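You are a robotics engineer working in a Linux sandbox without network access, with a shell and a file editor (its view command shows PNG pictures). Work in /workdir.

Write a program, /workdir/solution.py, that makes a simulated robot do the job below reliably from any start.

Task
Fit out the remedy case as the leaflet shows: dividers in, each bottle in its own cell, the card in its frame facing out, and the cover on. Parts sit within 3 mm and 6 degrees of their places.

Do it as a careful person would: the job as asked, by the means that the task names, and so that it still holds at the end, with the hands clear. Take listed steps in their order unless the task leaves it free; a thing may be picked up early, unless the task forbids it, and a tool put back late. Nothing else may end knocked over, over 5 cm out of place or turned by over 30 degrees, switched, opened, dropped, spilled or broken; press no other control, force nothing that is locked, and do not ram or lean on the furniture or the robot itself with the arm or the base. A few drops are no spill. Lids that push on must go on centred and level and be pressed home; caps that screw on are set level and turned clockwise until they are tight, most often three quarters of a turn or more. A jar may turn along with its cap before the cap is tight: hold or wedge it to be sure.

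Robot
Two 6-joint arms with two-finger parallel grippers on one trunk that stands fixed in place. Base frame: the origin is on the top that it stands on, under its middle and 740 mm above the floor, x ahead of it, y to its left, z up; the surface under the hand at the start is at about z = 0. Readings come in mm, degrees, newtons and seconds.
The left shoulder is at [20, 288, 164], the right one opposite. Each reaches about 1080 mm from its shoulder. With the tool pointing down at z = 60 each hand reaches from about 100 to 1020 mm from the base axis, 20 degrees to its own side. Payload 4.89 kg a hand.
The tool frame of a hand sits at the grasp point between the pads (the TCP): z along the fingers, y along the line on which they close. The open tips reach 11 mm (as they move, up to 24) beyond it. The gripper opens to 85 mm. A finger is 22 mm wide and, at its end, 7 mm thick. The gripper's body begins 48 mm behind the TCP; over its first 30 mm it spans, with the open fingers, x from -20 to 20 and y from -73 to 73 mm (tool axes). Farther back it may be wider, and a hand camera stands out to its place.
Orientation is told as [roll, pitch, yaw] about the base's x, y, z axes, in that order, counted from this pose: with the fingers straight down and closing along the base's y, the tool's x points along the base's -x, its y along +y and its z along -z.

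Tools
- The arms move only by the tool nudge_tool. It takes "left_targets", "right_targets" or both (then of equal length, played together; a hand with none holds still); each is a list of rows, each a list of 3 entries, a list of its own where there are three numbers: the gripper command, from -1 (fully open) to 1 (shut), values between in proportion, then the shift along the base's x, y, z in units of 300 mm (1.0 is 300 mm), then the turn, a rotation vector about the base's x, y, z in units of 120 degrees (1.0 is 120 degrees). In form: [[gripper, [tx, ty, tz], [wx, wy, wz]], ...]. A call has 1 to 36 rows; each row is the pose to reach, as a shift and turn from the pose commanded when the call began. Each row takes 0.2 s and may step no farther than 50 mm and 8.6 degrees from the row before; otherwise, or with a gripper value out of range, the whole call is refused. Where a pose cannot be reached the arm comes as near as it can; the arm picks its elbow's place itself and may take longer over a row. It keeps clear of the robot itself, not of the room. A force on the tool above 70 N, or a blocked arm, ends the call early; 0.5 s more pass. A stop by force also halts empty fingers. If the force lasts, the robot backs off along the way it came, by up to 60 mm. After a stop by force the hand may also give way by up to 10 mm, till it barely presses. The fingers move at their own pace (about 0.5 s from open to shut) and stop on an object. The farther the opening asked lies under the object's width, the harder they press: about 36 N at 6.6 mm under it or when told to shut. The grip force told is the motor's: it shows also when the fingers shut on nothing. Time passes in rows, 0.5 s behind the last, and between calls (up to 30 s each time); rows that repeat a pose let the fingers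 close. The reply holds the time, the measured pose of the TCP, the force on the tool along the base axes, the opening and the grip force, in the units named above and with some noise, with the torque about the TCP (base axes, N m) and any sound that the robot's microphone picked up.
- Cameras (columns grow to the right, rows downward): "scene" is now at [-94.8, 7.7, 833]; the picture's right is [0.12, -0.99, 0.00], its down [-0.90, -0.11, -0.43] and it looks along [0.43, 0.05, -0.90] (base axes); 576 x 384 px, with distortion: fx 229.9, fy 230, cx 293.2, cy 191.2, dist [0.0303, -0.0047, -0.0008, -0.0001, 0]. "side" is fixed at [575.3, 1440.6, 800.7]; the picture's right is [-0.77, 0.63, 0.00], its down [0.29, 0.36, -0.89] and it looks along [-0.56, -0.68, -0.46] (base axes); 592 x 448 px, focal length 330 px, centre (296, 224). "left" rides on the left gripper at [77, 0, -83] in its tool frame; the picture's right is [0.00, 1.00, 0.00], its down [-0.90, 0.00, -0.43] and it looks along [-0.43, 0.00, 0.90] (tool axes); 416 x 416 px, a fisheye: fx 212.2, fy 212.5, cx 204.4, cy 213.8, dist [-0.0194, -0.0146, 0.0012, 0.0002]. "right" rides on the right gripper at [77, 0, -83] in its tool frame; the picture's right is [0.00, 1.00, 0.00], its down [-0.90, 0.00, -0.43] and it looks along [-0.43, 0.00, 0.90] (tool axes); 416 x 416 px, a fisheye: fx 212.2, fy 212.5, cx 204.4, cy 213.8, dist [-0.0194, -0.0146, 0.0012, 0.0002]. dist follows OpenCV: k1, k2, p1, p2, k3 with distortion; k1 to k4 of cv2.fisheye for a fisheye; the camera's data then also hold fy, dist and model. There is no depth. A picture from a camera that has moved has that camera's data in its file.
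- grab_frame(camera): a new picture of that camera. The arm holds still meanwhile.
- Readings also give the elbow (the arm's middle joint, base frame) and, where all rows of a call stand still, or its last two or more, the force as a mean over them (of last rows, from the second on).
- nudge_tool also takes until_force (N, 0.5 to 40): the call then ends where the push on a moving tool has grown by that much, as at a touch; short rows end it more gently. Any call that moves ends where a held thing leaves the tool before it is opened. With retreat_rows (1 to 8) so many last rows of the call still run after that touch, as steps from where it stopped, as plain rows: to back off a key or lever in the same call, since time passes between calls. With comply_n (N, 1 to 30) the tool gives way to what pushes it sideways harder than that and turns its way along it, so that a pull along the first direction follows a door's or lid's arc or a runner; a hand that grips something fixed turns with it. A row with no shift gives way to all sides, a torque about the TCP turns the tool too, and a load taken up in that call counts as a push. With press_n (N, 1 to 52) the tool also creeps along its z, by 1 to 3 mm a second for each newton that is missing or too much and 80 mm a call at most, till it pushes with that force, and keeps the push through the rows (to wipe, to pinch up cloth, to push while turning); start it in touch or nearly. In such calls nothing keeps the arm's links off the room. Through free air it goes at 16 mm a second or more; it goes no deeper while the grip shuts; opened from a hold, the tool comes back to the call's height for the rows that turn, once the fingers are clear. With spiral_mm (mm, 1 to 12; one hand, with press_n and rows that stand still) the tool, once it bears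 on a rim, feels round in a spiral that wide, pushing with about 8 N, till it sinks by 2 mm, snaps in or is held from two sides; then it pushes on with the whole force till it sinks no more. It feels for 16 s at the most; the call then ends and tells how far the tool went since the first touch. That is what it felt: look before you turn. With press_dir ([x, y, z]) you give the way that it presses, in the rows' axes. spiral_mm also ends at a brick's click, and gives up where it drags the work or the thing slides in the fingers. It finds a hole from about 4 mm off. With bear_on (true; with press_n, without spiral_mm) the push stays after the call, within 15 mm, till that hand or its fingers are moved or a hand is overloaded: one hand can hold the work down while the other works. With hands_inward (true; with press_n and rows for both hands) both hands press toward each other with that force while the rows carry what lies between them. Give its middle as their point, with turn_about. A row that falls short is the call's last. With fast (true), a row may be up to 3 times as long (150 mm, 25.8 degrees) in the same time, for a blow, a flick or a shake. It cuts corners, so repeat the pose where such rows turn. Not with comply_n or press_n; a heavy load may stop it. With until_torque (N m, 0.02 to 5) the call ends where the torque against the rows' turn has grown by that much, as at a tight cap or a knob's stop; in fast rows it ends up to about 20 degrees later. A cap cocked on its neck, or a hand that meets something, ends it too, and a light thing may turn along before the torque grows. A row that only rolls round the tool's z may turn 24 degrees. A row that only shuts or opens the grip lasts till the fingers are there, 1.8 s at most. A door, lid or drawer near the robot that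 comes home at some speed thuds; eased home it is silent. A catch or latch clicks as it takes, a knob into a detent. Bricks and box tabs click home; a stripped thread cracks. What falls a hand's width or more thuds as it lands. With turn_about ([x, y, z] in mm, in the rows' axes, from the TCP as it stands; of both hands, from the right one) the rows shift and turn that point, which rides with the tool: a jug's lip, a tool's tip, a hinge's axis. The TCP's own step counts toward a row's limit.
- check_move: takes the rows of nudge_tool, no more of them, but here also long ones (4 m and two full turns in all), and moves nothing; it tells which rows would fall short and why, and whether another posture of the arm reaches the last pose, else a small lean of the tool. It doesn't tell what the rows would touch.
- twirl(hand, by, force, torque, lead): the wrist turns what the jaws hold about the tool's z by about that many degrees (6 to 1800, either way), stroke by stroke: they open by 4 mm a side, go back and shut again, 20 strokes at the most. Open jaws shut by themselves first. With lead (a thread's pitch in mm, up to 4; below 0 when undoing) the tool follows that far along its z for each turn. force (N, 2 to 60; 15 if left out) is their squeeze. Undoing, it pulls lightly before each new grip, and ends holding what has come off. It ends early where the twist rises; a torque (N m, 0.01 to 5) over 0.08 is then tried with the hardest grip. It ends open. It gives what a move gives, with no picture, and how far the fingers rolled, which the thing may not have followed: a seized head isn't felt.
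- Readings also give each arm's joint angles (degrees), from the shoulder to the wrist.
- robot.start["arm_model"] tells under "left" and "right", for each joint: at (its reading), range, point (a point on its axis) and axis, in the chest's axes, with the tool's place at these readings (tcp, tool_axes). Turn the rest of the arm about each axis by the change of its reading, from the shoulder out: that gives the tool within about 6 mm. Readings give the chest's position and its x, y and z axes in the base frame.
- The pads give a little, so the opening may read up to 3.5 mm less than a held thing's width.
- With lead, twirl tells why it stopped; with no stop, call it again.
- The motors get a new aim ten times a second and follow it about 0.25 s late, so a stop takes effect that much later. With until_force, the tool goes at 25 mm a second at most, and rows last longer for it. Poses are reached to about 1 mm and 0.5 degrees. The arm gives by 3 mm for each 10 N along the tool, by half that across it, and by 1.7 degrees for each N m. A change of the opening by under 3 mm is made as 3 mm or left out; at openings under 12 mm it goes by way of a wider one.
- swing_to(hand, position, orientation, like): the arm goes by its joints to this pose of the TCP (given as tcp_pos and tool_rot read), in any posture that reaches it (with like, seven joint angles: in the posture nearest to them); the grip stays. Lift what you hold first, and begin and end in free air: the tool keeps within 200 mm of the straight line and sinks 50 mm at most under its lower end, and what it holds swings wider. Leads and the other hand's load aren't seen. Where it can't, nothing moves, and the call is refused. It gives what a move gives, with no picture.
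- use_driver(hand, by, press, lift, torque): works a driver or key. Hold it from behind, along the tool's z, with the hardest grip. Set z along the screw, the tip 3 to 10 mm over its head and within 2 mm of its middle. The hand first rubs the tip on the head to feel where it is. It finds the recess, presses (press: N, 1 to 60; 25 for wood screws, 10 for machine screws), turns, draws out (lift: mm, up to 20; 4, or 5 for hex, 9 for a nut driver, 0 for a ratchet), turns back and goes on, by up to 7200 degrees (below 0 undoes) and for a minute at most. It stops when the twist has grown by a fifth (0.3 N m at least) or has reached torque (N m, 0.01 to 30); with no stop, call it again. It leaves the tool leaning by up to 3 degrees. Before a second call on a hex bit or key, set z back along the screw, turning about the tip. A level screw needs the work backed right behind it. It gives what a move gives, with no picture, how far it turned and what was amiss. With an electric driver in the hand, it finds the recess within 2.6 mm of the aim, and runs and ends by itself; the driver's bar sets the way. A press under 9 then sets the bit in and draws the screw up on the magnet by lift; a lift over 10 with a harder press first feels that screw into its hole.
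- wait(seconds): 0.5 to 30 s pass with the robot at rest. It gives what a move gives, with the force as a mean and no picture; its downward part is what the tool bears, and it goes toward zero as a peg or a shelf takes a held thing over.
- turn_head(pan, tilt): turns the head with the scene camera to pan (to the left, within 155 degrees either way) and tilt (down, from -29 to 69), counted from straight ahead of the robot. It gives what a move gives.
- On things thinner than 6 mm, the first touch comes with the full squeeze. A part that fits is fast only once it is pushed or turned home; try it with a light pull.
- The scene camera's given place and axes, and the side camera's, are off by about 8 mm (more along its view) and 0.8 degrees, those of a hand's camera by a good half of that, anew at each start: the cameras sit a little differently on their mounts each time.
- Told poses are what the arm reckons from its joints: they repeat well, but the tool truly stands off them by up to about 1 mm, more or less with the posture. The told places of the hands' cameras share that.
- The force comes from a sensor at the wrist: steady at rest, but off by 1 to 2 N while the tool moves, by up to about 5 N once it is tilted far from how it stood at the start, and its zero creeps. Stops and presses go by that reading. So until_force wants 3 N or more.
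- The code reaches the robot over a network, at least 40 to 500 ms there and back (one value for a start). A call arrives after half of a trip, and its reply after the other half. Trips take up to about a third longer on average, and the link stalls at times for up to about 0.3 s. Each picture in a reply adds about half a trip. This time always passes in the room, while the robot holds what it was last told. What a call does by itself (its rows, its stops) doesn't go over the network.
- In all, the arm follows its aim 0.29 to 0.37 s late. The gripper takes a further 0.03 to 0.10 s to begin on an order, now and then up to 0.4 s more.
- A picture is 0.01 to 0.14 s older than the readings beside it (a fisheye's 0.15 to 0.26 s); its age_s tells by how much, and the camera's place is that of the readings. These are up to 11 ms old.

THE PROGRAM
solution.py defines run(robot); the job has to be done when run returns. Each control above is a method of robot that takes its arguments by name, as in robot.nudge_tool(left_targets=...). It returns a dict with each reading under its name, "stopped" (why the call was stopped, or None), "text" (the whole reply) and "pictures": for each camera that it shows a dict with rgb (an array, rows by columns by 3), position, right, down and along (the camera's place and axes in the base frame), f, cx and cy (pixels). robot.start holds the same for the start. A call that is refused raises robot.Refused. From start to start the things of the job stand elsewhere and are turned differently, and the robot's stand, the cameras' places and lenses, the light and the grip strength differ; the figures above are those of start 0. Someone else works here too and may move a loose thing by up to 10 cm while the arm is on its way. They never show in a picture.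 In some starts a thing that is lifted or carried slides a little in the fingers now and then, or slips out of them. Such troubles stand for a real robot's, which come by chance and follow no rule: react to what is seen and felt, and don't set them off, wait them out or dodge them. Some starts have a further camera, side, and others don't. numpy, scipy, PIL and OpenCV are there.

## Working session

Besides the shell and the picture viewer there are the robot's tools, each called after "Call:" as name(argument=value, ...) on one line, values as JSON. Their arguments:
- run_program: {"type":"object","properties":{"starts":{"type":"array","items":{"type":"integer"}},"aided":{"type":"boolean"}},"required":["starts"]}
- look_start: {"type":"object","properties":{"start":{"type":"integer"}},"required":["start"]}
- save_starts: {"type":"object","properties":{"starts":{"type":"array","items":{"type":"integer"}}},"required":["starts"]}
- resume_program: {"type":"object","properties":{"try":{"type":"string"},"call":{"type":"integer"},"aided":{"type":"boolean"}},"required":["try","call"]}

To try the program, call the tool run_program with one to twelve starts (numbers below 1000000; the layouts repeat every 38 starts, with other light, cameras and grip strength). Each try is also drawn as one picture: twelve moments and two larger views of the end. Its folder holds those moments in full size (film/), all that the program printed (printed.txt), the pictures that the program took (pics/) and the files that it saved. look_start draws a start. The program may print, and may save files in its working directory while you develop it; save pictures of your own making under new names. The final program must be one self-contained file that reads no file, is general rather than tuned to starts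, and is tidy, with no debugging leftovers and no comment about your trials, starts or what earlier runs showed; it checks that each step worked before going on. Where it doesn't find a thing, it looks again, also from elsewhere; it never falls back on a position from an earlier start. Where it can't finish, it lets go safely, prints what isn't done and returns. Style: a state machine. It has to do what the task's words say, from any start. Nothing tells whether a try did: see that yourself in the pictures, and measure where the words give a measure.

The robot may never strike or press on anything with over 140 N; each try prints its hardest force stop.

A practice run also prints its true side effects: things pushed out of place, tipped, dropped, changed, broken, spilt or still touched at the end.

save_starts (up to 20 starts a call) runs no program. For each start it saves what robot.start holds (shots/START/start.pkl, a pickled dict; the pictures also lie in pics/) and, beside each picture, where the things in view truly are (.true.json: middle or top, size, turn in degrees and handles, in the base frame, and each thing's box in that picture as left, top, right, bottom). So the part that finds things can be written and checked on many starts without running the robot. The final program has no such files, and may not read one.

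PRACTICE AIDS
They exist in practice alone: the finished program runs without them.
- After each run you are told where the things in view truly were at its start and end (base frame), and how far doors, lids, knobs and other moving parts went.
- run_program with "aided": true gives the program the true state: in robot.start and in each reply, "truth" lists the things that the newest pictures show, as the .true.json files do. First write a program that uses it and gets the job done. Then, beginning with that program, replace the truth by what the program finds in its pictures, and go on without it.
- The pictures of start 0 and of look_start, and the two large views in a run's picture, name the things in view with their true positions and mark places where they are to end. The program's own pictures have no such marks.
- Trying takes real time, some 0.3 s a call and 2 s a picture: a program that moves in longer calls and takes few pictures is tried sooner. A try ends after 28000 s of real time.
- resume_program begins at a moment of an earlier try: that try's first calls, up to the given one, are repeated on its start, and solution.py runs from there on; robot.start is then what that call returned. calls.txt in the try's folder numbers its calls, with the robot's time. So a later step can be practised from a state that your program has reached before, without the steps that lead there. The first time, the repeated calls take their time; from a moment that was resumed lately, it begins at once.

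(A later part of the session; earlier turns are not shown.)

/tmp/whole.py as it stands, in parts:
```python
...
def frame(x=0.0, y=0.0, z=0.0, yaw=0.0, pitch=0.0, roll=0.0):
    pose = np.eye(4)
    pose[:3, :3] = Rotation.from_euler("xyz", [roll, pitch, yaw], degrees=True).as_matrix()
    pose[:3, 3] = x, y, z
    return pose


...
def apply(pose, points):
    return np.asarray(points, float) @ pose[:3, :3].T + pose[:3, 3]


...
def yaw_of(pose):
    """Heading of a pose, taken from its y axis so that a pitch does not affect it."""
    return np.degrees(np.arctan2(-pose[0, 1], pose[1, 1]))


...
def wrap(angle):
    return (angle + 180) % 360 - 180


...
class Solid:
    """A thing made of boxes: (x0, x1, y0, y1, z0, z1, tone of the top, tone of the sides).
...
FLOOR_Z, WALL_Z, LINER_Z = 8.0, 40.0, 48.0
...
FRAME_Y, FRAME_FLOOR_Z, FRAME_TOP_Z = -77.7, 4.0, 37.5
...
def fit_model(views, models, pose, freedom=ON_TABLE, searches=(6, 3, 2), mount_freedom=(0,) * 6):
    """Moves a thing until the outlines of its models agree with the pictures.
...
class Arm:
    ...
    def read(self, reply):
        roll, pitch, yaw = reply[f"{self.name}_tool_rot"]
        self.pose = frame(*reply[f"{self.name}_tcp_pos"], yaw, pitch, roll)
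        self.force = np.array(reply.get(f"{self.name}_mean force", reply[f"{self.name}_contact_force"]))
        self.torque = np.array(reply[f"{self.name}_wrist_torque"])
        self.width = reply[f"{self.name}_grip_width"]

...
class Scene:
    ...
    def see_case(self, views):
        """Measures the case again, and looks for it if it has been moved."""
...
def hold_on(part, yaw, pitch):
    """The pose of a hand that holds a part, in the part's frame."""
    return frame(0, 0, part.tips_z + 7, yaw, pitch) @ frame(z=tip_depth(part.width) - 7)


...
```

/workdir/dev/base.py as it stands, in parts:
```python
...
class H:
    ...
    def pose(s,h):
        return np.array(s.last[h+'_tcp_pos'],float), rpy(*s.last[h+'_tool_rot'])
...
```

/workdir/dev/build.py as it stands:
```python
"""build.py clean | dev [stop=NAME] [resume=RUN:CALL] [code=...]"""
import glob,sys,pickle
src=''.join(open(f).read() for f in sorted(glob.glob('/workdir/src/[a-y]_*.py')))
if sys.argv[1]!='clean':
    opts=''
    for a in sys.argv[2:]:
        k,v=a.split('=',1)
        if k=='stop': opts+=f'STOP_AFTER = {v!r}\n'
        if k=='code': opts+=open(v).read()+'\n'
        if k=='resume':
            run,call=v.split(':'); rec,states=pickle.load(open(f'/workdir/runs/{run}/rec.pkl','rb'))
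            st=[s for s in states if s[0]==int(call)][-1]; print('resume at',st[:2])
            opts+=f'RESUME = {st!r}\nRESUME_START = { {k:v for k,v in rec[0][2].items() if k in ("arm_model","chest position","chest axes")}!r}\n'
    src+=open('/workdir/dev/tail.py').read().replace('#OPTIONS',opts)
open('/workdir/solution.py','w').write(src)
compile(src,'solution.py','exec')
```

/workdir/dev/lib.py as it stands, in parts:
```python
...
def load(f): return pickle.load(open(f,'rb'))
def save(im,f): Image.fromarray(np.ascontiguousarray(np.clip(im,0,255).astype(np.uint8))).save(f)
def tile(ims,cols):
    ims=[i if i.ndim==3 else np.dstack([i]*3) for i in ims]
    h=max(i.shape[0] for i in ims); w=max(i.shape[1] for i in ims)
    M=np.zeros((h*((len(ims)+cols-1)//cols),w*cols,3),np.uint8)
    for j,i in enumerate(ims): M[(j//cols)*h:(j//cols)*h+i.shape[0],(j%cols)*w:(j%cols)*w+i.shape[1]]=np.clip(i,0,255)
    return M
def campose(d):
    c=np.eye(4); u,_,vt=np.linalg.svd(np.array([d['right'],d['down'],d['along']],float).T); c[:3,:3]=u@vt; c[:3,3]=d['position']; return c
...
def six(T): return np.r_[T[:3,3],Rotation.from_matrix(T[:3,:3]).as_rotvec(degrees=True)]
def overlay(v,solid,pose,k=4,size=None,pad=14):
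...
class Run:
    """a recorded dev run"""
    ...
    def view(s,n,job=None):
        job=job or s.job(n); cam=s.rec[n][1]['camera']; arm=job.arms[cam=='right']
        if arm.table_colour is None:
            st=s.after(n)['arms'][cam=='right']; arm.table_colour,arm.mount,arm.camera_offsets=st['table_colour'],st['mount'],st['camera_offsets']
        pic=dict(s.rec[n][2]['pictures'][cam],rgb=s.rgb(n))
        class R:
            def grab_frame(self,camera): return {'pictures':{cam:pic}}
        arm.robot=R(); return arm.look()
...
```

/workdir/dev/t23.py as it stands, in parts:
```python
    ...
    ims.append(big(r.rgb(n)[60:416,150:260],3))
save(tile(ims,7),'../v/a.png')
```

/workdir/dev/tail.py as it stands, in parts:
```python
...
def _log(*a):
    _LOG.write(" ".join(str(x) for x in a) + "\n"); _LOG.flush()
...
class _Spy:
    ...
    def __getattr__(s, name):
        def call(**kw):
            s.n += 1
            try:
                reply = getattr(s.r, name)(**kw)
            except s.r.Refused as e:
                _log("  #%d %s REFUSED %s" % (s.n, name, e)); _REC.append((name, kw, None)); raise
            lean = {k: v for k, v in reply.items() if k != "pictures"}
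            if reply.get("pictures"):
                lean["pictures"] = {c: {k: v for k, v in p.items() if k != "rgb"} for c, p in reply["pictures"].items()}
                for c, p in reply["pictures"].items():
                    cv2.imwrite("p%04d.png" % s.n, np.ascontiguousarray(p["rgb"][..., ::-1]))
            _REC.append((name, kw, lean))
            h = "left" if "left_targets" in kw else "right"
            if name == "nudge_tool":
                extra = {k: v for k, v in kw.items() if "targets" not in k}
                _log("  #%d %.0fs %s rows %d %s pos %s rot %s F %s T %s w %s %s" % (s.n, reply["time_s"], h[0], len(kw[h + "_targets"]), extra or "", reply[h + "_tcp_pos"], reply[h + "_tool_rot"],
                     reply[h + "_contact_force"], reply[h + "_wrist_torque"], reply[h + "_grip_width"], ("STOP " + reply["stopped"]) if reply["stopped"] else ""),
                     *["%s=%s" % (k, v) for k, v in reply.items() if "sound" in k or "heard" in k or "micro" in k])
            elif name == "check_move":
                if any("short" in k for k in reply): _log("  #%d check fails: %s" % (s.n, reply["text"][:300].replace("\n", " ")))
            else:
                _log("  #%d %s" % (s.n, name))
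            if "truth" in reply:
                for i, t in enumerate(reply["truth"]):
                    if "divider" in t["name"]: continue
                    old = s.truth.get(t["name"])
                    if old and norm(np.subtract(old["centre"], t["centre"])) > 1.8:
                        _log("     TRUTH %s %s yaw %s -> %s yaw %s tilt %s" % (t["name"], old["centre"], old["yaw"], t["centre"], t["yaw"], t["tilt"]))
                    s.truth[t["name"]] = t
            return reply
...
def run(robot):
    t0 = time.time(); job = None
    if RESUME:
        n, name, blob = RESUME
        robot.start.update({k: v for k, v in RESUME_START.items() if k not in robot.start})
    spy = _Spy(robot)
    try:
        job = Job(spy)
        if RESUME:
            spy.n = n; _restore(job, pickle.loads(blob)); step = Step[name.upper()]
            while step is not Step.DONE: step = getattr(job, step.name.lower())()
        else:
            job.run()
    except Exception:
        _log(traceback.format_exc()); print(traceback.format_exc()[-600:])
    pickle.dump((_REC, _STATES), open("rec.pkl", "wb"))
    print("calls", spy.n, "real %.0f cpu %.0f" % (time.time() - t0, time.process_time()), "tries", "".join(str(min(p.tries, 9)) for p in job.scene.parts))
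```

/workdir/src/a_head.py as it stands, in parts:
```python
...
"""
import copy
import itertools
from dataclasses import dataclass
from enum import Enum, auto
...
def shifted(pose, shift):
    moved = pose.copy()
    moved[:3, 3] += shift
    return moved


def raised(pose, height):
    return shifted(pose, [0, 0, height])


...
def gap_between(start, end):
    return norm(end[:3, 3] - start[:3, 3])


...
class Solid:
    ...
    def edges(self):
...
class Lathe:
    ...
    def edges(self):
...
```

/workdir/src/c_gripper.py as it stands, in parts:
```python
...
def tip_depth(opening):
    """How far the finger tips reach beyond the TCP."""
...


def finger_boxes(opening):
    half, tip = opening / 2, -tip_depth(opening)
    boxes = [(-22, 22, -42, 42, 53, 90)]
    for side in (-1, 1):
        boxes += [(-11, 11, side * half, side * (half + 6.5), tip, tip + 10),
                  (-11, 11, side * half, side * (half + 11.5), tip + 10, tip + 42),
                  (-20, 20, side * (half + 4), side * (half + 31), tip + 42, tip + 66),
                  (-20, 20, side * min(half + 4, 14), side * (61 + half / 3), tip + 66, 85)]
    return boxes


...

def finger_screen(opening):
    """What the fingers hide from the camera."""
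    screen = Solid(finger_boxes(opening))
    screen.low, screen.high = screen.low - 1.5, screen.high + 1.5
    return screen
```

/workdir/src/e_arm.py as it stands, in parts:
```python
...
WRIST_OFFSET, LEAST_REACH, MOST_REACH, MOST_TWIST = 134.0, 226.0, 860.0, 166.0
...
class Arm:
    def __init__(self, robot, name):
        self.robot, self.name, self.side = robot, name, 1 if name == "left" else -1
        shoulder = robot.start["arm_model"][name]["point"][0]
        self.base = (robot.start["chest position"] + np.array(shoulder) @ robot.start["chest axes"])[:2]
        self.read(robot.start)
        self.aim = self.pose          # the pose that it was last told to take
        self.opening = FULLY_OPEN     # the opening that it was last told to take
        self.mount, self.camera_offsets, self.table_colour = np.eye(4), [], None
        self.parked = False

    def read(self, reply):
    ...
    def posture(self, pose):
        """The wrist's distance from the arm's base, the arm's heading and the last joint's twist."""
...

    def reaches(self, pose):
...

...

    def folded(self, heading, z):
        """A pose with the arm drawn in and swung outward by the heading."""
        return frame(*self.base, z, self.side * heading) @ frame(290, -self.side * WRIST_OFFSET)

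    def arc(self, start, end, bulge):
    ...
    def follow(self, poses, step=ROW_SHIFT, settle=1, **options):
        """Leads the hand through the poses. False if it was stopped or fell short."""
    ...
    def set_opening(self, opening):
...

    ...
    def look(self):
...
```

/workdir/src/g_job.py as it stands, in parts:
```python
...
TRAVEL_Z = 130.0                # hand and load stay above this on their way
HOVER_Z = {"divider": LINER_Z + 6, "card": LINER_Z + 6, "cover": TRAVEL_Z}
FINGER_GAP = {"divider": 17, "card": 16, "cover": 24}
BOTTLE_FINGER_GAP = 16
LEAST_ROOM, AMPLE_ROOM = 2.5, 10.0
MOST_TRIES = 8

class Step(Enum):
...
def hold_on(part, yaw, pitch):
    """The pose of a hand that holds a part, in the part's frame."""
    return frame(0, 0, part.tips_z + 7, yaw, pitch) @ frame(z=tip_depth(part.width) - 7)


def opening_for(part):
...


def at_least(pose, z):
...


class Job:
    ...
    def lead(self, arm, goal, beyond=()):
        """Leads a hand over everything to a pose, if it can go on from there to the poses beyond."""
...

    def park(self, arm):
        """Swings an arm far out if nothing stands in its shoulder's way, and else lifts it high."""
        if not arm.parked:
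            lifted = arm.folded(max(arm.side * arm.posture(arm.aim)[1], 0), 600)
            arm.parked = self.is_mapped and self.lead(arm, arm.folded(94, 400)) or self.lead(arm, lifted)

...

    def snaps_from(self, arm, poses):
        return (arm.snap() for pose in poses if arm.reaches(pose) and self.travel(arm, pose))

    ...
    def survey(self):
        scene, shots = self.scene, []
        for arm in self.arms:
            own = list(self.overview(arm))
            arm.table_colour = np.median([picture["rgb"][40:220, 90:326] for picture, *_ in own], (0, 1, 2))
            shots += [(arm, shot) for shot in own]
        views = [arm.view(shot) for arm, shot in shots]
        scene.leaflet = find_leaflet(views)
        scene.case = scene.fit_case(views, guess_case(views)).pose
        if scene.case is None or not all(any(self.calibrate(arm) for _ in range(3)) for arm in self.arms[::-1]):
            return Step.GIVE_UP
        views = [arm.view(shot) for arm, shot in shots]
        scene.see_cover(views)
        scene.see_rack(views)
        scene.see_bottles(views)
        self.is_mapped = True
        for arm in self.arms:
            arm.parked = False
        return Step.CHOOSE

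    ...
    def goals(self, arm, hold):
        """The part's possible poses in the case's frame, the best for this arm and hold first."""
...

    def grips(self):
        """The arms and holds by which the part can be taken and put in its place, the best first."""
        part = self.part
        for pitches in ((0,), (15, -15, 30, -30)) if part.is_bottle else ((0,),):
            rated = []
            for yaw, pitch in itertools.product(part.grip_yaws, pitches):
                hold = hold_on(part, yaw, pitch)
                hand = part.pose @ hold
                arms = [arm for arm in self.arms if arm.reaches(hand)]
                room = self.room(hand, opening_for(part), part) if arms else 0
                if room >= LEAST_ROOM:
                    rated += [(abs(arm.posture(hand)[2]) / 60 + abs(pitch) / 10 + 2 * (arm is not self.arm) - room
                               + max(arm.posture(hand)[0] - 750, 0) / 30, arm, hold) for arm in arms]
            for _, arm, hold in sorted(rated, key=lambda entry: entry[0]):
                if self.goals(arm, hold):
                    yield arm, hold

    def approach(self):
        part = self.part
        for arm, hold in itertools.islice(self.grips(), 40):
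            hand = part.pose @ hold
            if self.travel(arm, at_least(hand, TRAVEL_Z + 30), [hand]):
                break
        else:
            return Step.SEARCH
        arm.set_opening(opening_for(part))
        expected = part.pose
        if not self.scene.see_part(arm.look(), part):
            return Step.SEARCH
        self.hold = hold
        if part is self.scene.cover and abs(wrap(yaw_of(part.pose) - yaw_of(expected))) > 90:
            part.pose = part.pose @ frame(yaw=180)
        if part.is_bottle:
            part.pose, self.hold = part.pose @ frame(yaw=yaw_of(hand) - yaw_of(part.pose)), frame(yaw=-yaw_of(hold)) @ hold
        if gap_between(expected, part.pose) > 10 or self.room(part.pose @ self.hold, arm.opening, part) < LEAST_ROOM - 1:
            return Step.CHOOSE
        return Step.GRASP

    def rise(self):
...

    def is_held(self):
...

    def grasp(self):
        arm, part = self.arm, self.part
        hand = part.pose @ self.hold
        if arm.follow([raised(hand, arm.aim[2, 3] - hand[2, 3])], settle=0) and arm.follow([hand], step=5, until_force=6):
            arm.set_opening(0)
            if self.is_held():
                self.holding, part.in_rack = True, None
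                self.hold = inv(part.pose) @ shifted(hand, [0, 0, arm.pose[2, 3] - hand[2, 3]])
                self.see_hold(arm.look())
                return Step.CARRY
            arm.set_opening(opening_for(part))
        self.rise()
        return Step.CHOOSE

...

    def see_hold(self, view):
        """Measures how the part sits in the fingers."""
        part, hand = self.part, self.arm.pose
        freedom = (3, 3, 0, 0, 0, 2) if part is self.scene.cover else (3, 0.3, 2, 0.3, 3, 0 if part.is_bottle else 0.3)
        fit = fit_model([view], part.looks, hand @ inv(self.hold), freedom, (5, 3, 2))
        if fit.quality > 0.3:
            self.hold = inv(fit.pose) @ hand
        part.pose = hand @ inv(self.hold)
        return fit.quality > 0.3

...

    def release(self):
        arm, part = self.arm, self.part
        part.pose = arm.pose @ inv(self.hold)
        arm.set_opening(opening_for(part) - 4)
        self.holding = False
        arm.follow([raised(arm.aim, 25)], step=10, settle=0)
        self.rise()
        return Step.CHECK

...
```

View /workdir/v/a.png

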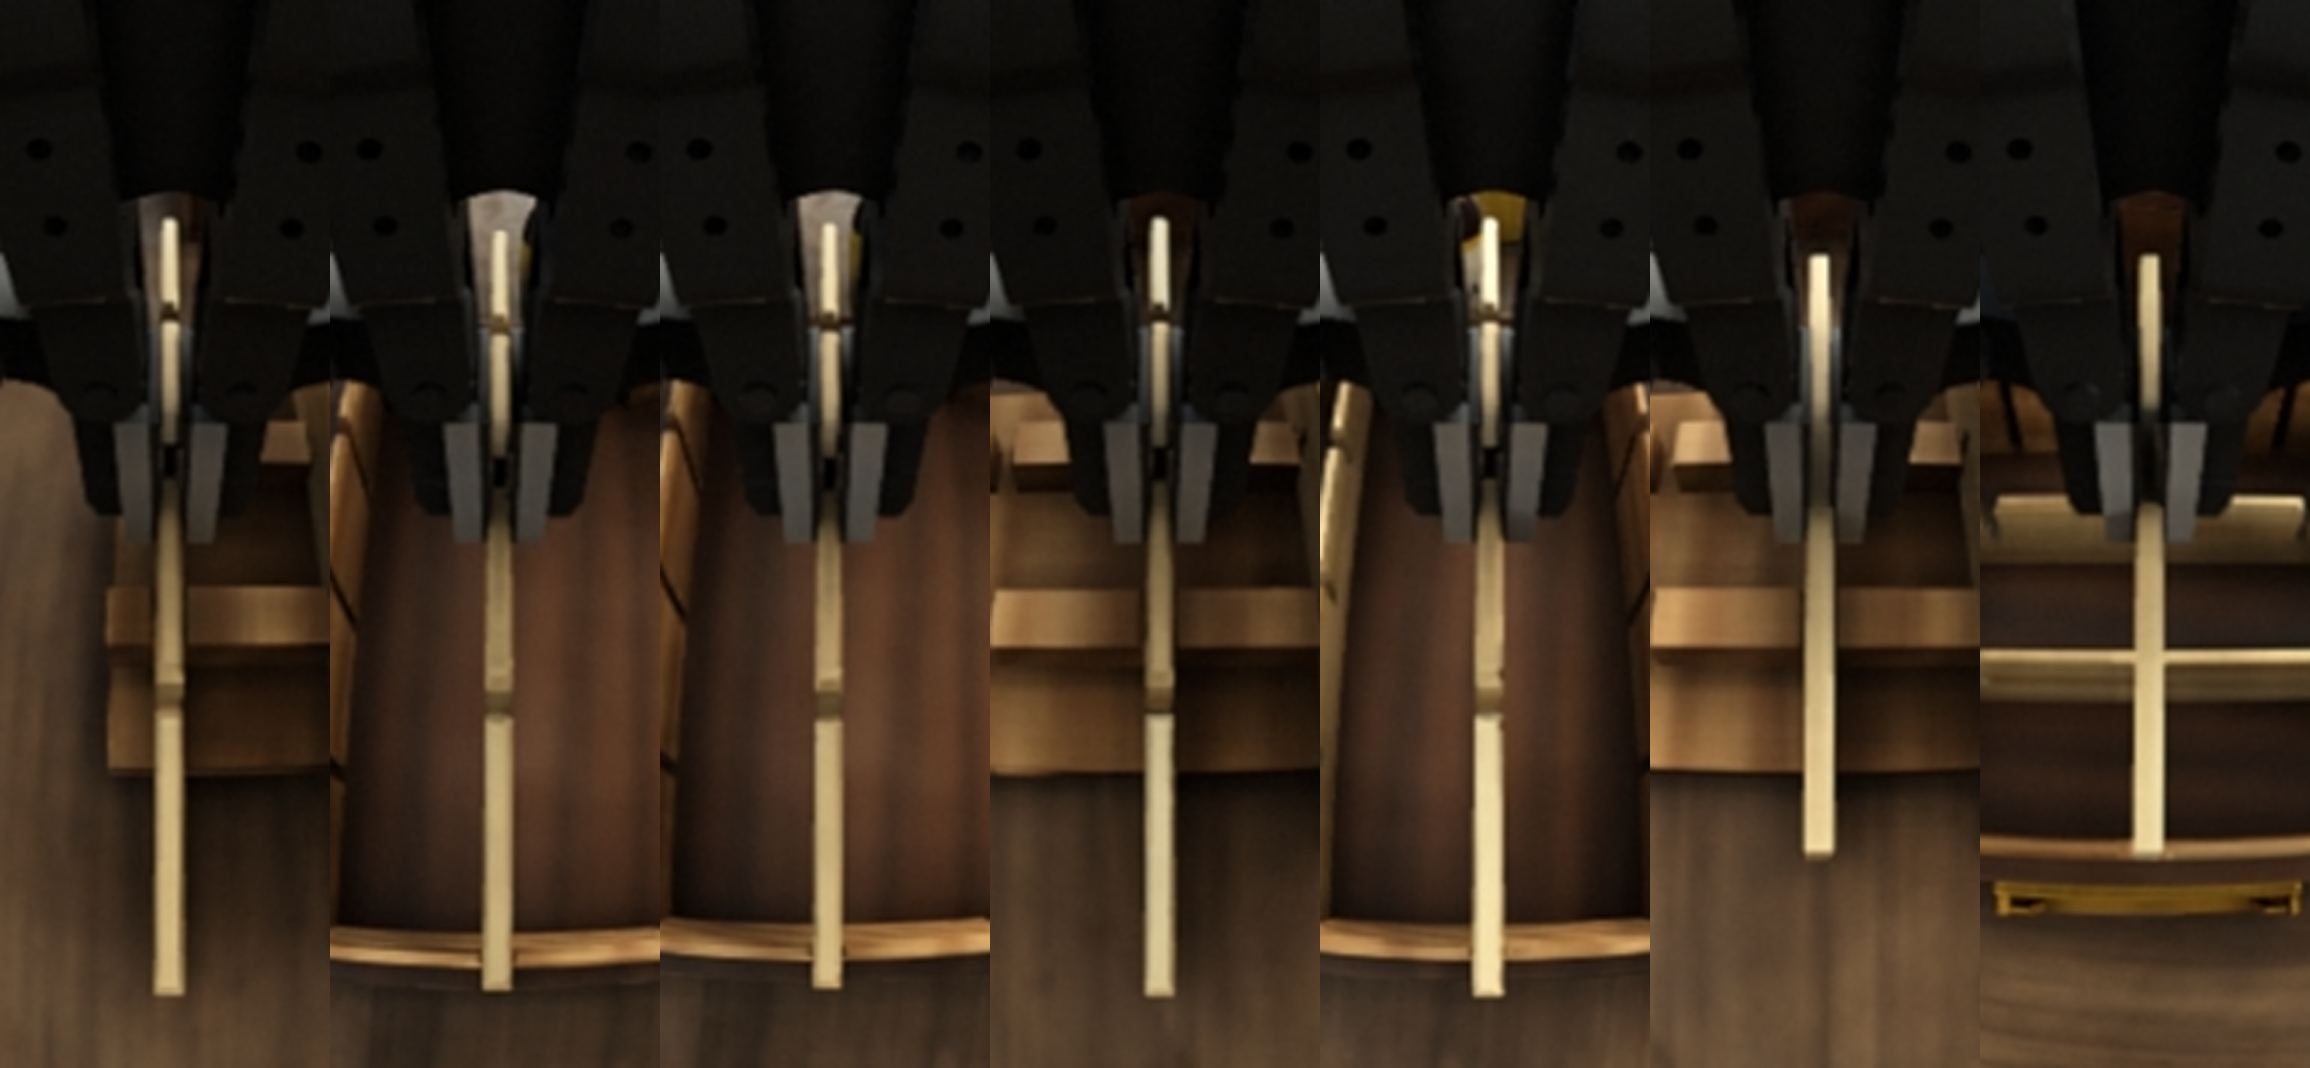

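```bash
cd /workdir/dev; cat > t24.py <<'EOF'
from lib import *
ims=[]
for s in range(38):
    d=load(f'/workdir/shots/{s}/start.pkl')['pictures']
    if 'side' in d and len(ims)<12:
        p=d['side']; im=np.ascontiguousarray(p['rgb']).copy(); C=campose(p)
        for y in (-730,730):
            for z0,z1,col in ((0,400,(255,0,0)),(400,950,(0,255,0))):
                q=apply(inv(C),[(194,y,z0),(194,y,z1)]); px=(q[:,:2]/q[:,2:]*p['f']+[p['cx'],p['cy']]).astype(int)
                cv2.line(im,tuple(px[0]),tuple(px[1]),col,1)
        cv2.putText(im,str(s),(5,20),0,0.7,(255,0,255),2); ims.append(cv2.resize(im,None,fx=0.8,fy=0.8,interpolation=cv2.INTER_AREA))
save(tile(ims,4),'../v/a.png')
EOF
python3 t24.py
```

```text
(no output)
```

View /workdir/v/a.png

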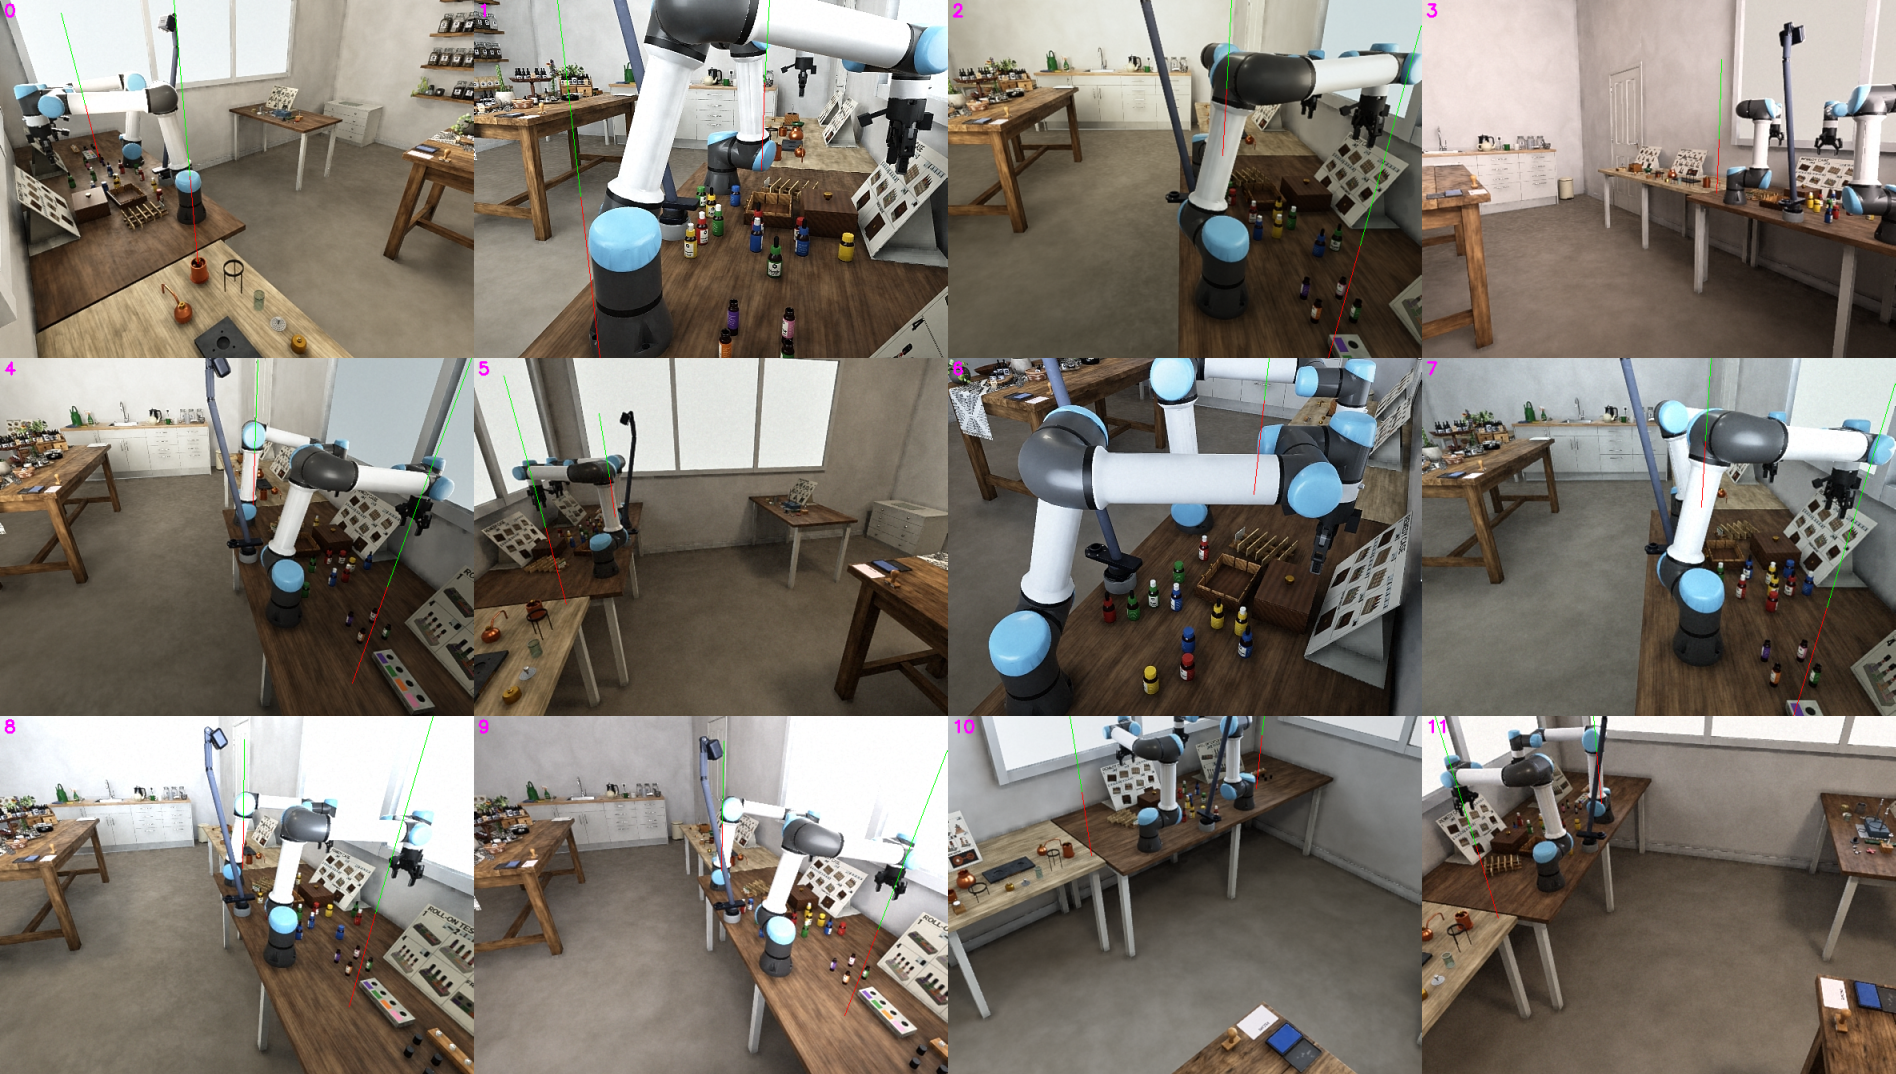

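```bash
cd /workdir; python3 - <<'EOF'
s=open('src/c_gripper.py').read()
s=s.replace('''    screen = Solid(finger_boxes(opening))
    screen.low, screen.high = screen.low - 1.5, screen.high + 1.5
''','''    screen = Solid(finger_boxes(opening + 3))
    screen.low, screen.high = screen.low - (1.5, 0, 1.5), screen.high + (1.5, 0, 1.5)
''')
open('src/c_gripper.py','w').write(s)
EOF
cd dev; cat > t23.py <<'EOF'
from lib import *
r=Run('012_start0'); ims=[]
for n0,ns in ((58,(58,62,70)),(86,(86,90)),(106,(106,110))):
  for n in ns:
    job=r.job(n,True); v=r.view(n,job); part=job.part; hold=hold_on(part,0,0)
    if abs(wrap(yaw_of(job.hold)))>90: hold=hold_on(part,180,0)
    hand=job.arm.pose
    for fr in ((3,0.3,2,0.3,3,0.3),(5,0.3,8,0.3,5,0.3)):
        f=fit_model([v],part.looks,hand@inv(hold),fr,(6,3,2,2))
        print(n,six(inv(hand)@f.pose@frame(yaw=yaw_of(hold))@frame(z=32)),'%.2f'%f.quality,f.count,end=' | ')
    print()
    ims.append(overlay(v,part.looks[0],f.pose,k=4))
save(tile(ims,7),'../v/a.png')
EOF
python3 t23.py
```

```text
58 [ 0.32 -0.07 -8.9   0.03  0.09 -0.23] 0.86 102 | 58 [ 0.33 -0.08 -9.52  0.03  0.48 -0.24] 0.83 102 | 
62 [ -0.61  -0.04 -10.81   0.02   1.91  -0.37] 0.86 106 | 62 [  0.71  -0.06 -13.23   0.04   0.19  -0.36] 0.88 106 | 
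70 [  0.51  -0.04 -12.13   0.01  -0.14  -0.33] 0.88 104 | 70 [  0.58  -0.04 -12.43   0.01  -0.14  -0.33] 0.87 104 | 
86 [ -0.82  -0.02 -10.85  -0.01  -1.75  -0.11] 0.79 104 | 86 [ -0.79  -0.01 -10.99   0.    -1.78  -0.11] 0.80 100 | 
90 [ -0.39  -0.3  -10.32   0.13  -0.78  -0.32] 0.84 102 | 90 [ -0.39  -0.3  -10.46   0.13  -0.87  -0.32] 0.85 102 | 
106 [-0.29 -0.22 -8.87  0.1  -0.42 -0.19] 0.88 74 | 106 [ 1.96 -0.22 -7.91  0.09  1.57 -0.2 ] 0.89 74 | 
110 [-0.77 -0.11 -9.52  0.05 -1.15 -0.28] 0.90 75 | 110 [-0.91 -0.1  -9.57  0.05 -1.21 -0.28] 0.89 73 | 
```

View /workdir/v/a.png

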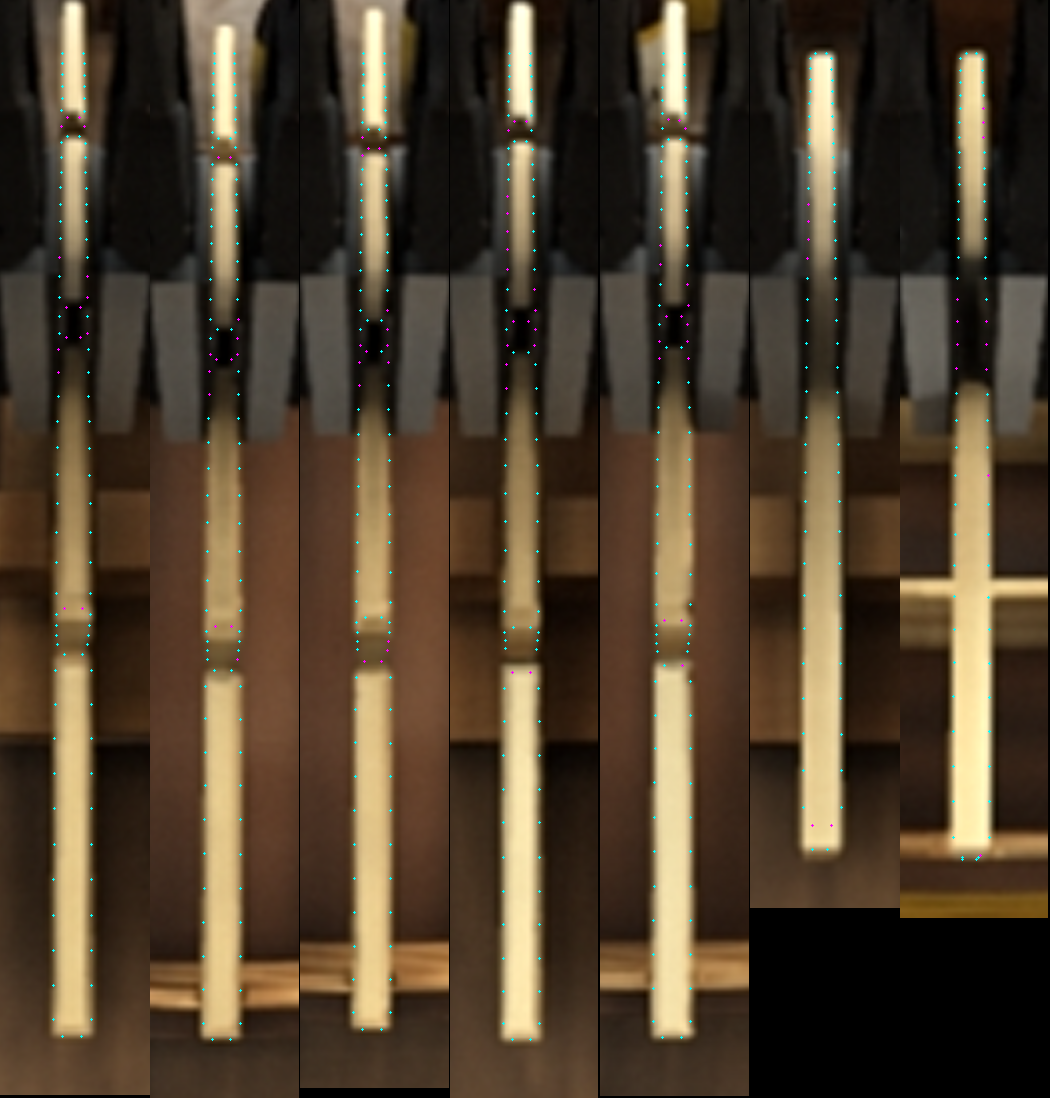

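```bash
cd /workdir; python3 - <<'EOF'
s=open('src/c_gripper.py').read()
a=s.index('def finger_screen')
s=s[:a]+'''def finger_screen(opening):
    """What the fingers hide from the camera."""
    return Solid(finger_boxes(opening + 3))


'''
s=s.replace("boxes = [(-22, 22, -42, 42, 53, 90)]","boxes = [(-20, 20, -42, 42, 54, 90)]")
open('src/c_gripper.py','w').write(s)
s=open('src/a_head.py').read()
s=s.replace("import copy\n","import copy\nimport heapq\n")
open('src/a_head.py','w').write(s)
s=open('src/e_arm.py').read()
s=s.replace('''    def folded(self, heading, z):
        """A pose with the arm drawn in and swung outward by the heading."""
        return frame(*self.base, z, self.side * heading) @ frame(290, -self.side * WRIST_OFFSET)
''','''    def parked(self, heading):
        """A pose with the hand high up and the arm swung outward by the heading."""
        return frame(*self.base, 600, self.side * heading) @ frame(390, -self.side * WRIST_OFFSET)
''').replace("        self.parked = False\n","")
open('src/e_arm.py','w').write(s)

s=open('src/g_job.py').read()
a=s.index('    def park(self'); b=s.index('    def snaps_from')
s=s[:a]+'''    def park(self, arm, swing_out=False):
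        """Lifts an arm out of the way, and swings it outward if asked and its shoulder can pass."""
        heading = max(arm.side * arm.posture(arm.aim)[1], 0)
        for pose in [arm.parked(94)] * swing_out + [arm.parked(heading)]:
            if gap_between(arm.aim, pose) < 10 or self.lead(arm, pose):
                break

    def travel(self, arm, goal, beyond=()):
        other = next(other for other in self.arms if other is not arm)
        self.park(other, self.is_mapped and norm(goal[:2, 3] - other.base) < 340)
        self.arm = arm
        return self.lead(arm, goal, beyond)

'''+s[b:]
s=s.replace('''        for arm in self.arms:
            arm.parked = False
''','')
s=s.replace('''    """The pose of a hand that holds a part, in the part's frame."""
    return frame(0, 0, part.tips_z + 7, yaw, pitch) @ frame(z=tip_depth(part.width) - 7)
''','''    """The pose of a hand that holds a part, in the part's frame."""
    hold = frame(yaw=yaw, pitch=pitch) @ frame(z=tip_depth(part.width) - 7)
    return raised(hold, part.tips_z + 7 * np.cos(np.radians(pitch)) + 11 * abs(np.sin(np.radians(pitch))))
''')
a=s.index('    def grips(self'); b=s.index('    def approach(')
s=s[:a]+'''    def grips(self):
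        """The arms and holds by which the part can be taken and put in its place, the best first."""
        part, queue = self.part, []
        pitches = (0,) if part is self.scene.cover else (0, 10, 17, 24, 31, 38, 45, -10, -20)
        for index, (arm, yaw, pitch) in enumerate(itertools.product(self.arms, part.grip_yaws, pitches)):
            hold = hold_on(part, yaw, pitch)
            radius, _, twist = arm.posture(part.pose @ hold)
            if arm.reaches(part.pose @ hold):
                cost = abs(twist) / 60 + max(pitch / 8, -pitch / 4) + 3 * (arm is not self.arm) + max(radius - 700, 0) / 30
                heapq.heappush(queue, (cost, index, False, arm, hold))
        while queue:
            cost, index, has_room, arm, hold = heapq.heappop(queue)
            if not has_room:
                room = self.room(part.pose @ hold, opening_for(part), part)
                if room >= LEAST_ROOM:
                    heapq.heappush(queue, (cost + AMPLE_ROOM - room, index, True, arm, hold))
            elif self.goals(arm, hold):
                yield arm, hold

'''+s[b:]
s=s.replace('''HOVER_Z = {"divider": LINER_Z + 6, "card": LINER_Z + 6, "cover": TRAVEL_Z}
''','''HOVER_Z = {"divider": LINER_Z + 16, "card": LINER_Z + 16}
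''')
a=s.index('    def see_hold('); b=s.index('    def release(')
s=s[:a]+'''    def see_hold(self, view, may_have_slid=True):
        """Measures how the part sits in the fingers."""
        part, hand = self.part, self.arm.pose
        if part is self.scene.cover:
            freedom = (3, 3, 0, 0, 0, 2)
        else:
            freedom = (4, 0.3, 6 * may_have_slid, 0, (3 if part.is_bottle else 0.8) * may_have_slid, 0 if part.is_bottle else 0.3)
        fit = fit_model([view], part.looks, hand @ inv(self.hold), freedom, (6, 3, 2) if may_have_slid else (3, 2))
        if fit.quality > 0.3:
            self.hold = inv(fit.pose) @ hand
        part.pose = hand @ inv(self.hold)
        return fit.quality > 0.3

    def hand_at(self, z):
        """The hand's pose that has the part over its place, with its foot at height z."""
        return self.scene.case @ raised(self.goal, z - self.goal[2, 3]) @ self.hold

    def lose_part(self):
        self.holding, self.part.pose = False, None
        self.arm.set_opening(opening_for(self.part))
        self.rise()
        return Step.CHOOSE

    def carry(self):
        arm, part, scene = self.arm, self.part, self.scene
        height = HOVER_Z.get(part.kind, TRAVEL_Z)
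        aside = {"divider": 14, "cover": 120}.get(part.kind, 0)
        if not arm.follow([raised(arm.aim, 40)], step=15, settle=0) or not self.is_held():
            return self.lose_part()
        for _ in range(4):
            for self.goal in self.goals(arm, self.hold):
                hover = self.hand_at(height)
                hover = shifted(hover, apply(frame(yaw=yaw_of(hover)), [aside, 0, 0]))
                if self.travel(arm, hover, [self.hand_at(self.goal[2, 3])]) or not self.is_held():
                    break
            else:
                return Step.GIVE_UP
            if not self.is_held():
                return self.lose_part()
            view, case = arm.look(), scene.case
            self.see_hold(view)
            if scene.see_case([view]) and gap_between(case, scene.case) < 4:
                return Step.INSERT
        return Step.GIVE_UP

    def lower(self, start, stages, force):
        """Lowers the part by stages (height, step) until it meets something; gives the height of its foot."""
        self.arm.follow([self.hand_at(start)])
        heights = [start]
        for z, step in stages:
            heights += list(np.linspace(heights[-1], z, int(np.ceil((heights[-1] - z) / step)) + 1)[1:])
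        self.arm.follow([self.hand_at(z) for z in heights[1:]], until_force=force)
        return (self.arm.pose @ inv(self.hold))[2, 3]

    def insert(self):
        part = self.part
        floor = self.goal[2, 3]
        if part.is_bottle:
            seated = self.lower(TRAVEL_Z - 10, [(floor + 6, 5), (floor - 6, 1.2)], 3.5) < floor + 4
        elif part.kind == "divider":
            seated = self.seat_divider()
        elif part.kind == "card":
            end = LINER_Z + 1.5 - part.tips_z
            seated = self.lower(FRAME_TOP_Z + 6, [(end, 1.2)], 3) < end + 2
        else:
            seated = self.lower(TRAVEL_Z - 10, [(LINER_Z + 4, 5), (floor - 4, 1)], 8) < floor + 2.5
        if not self.is_held():
            return self.lose_part()
        if seated:
            return Step.RELEASE
        part.tries += 1
        return Step.CARRY if part.tries <= MOST_TRIES else Step.GIVE_UP

    def seat_divider(self):
        for shift in (0, 0.7, -1.4, 2.1, -2.8):
            self.hold = frame(shift) @ self.hold
            z = self.lower(LINER_Z + 5, [(WALL_Z - 3, 1.2), (FLOOR_Z + 5, 3), (FLOOR_Z - 7, 1.2)], 9)
            if z < WALL_Z - 6 or not self.is_held():
                break
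        return z < FLOOR_Z + 4

'''+s[b:]
s=s.replace("self.see_hold(arm.look())","self.see_hold(arm.look(), may_have_slid=False)")
s=s.replace('''        arm.follow([raised(arm.aim, 25)], step=10, settle=0)
        self.rise()
''','''        arm.follow([raised(arm.aim, 8), raised(arm.aim, 24), at_least(raised(arm.aim, 25), TRAVEL_Z + 30)])
''')
s=s.replace('''        if arm.follow([raised(hand, arm.aim[2, 3] - hand[2, 3])], settle=0) and arm.follow([hand], step=5, until_force=6):
''','''        above = raised(hand, part.body.edges[0][:, 2].max() - part.tips_z + 8)
        if arm.follow([raised(hand, arm.aim[2, 3] - hand[2, 3]), above], 25, 0) and arm.follow([hand], 5, until_force=6):
''')
open('src/g_job.py','w').write(s)
s=open('dev/tail.py').read()
s=s.replace('''            if "truth" in reply:
''','''            if name == "grab_frame" and "truth" in reply and s.job and s.job.holding:
                a = s.job.arm; near = min(reply["truth"], key=lambda t: norm(apply(a.pose, [0, 0, -30]) - t["centre"]))
                _log("     held", near["name"][:14], np.round(apply(inv(a.pose), near["centre"]), 1).tolist(), "tilt", near["tilt"])
            if "truth" in reply:
''').replace("        job = Job(spy)\n","        job = spy.job = Job(spy)\n")
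s=s.replace('''                    if old and norm(np.subtract(old["centre"], t["centre"])) > 1.8:''','''                    own = s.job and s.job.holding and norm(s.job.arm.pose[:2, 3] - t["centre"][:2]) < 40 and t["centre"][2] > 30 and "case" not in t["name"]
                    if old and not own and norm(np.subtract(old["centre"], t["centre"])) > 1.8:''')
open('dev/tail.py','w').write(s)
EOF
sed -i 's/MOST_TRIES = 8/MOST_TRIES = 4/' src/g_job.py; python3 dev/build.py dev
```

```text
(no output)
```

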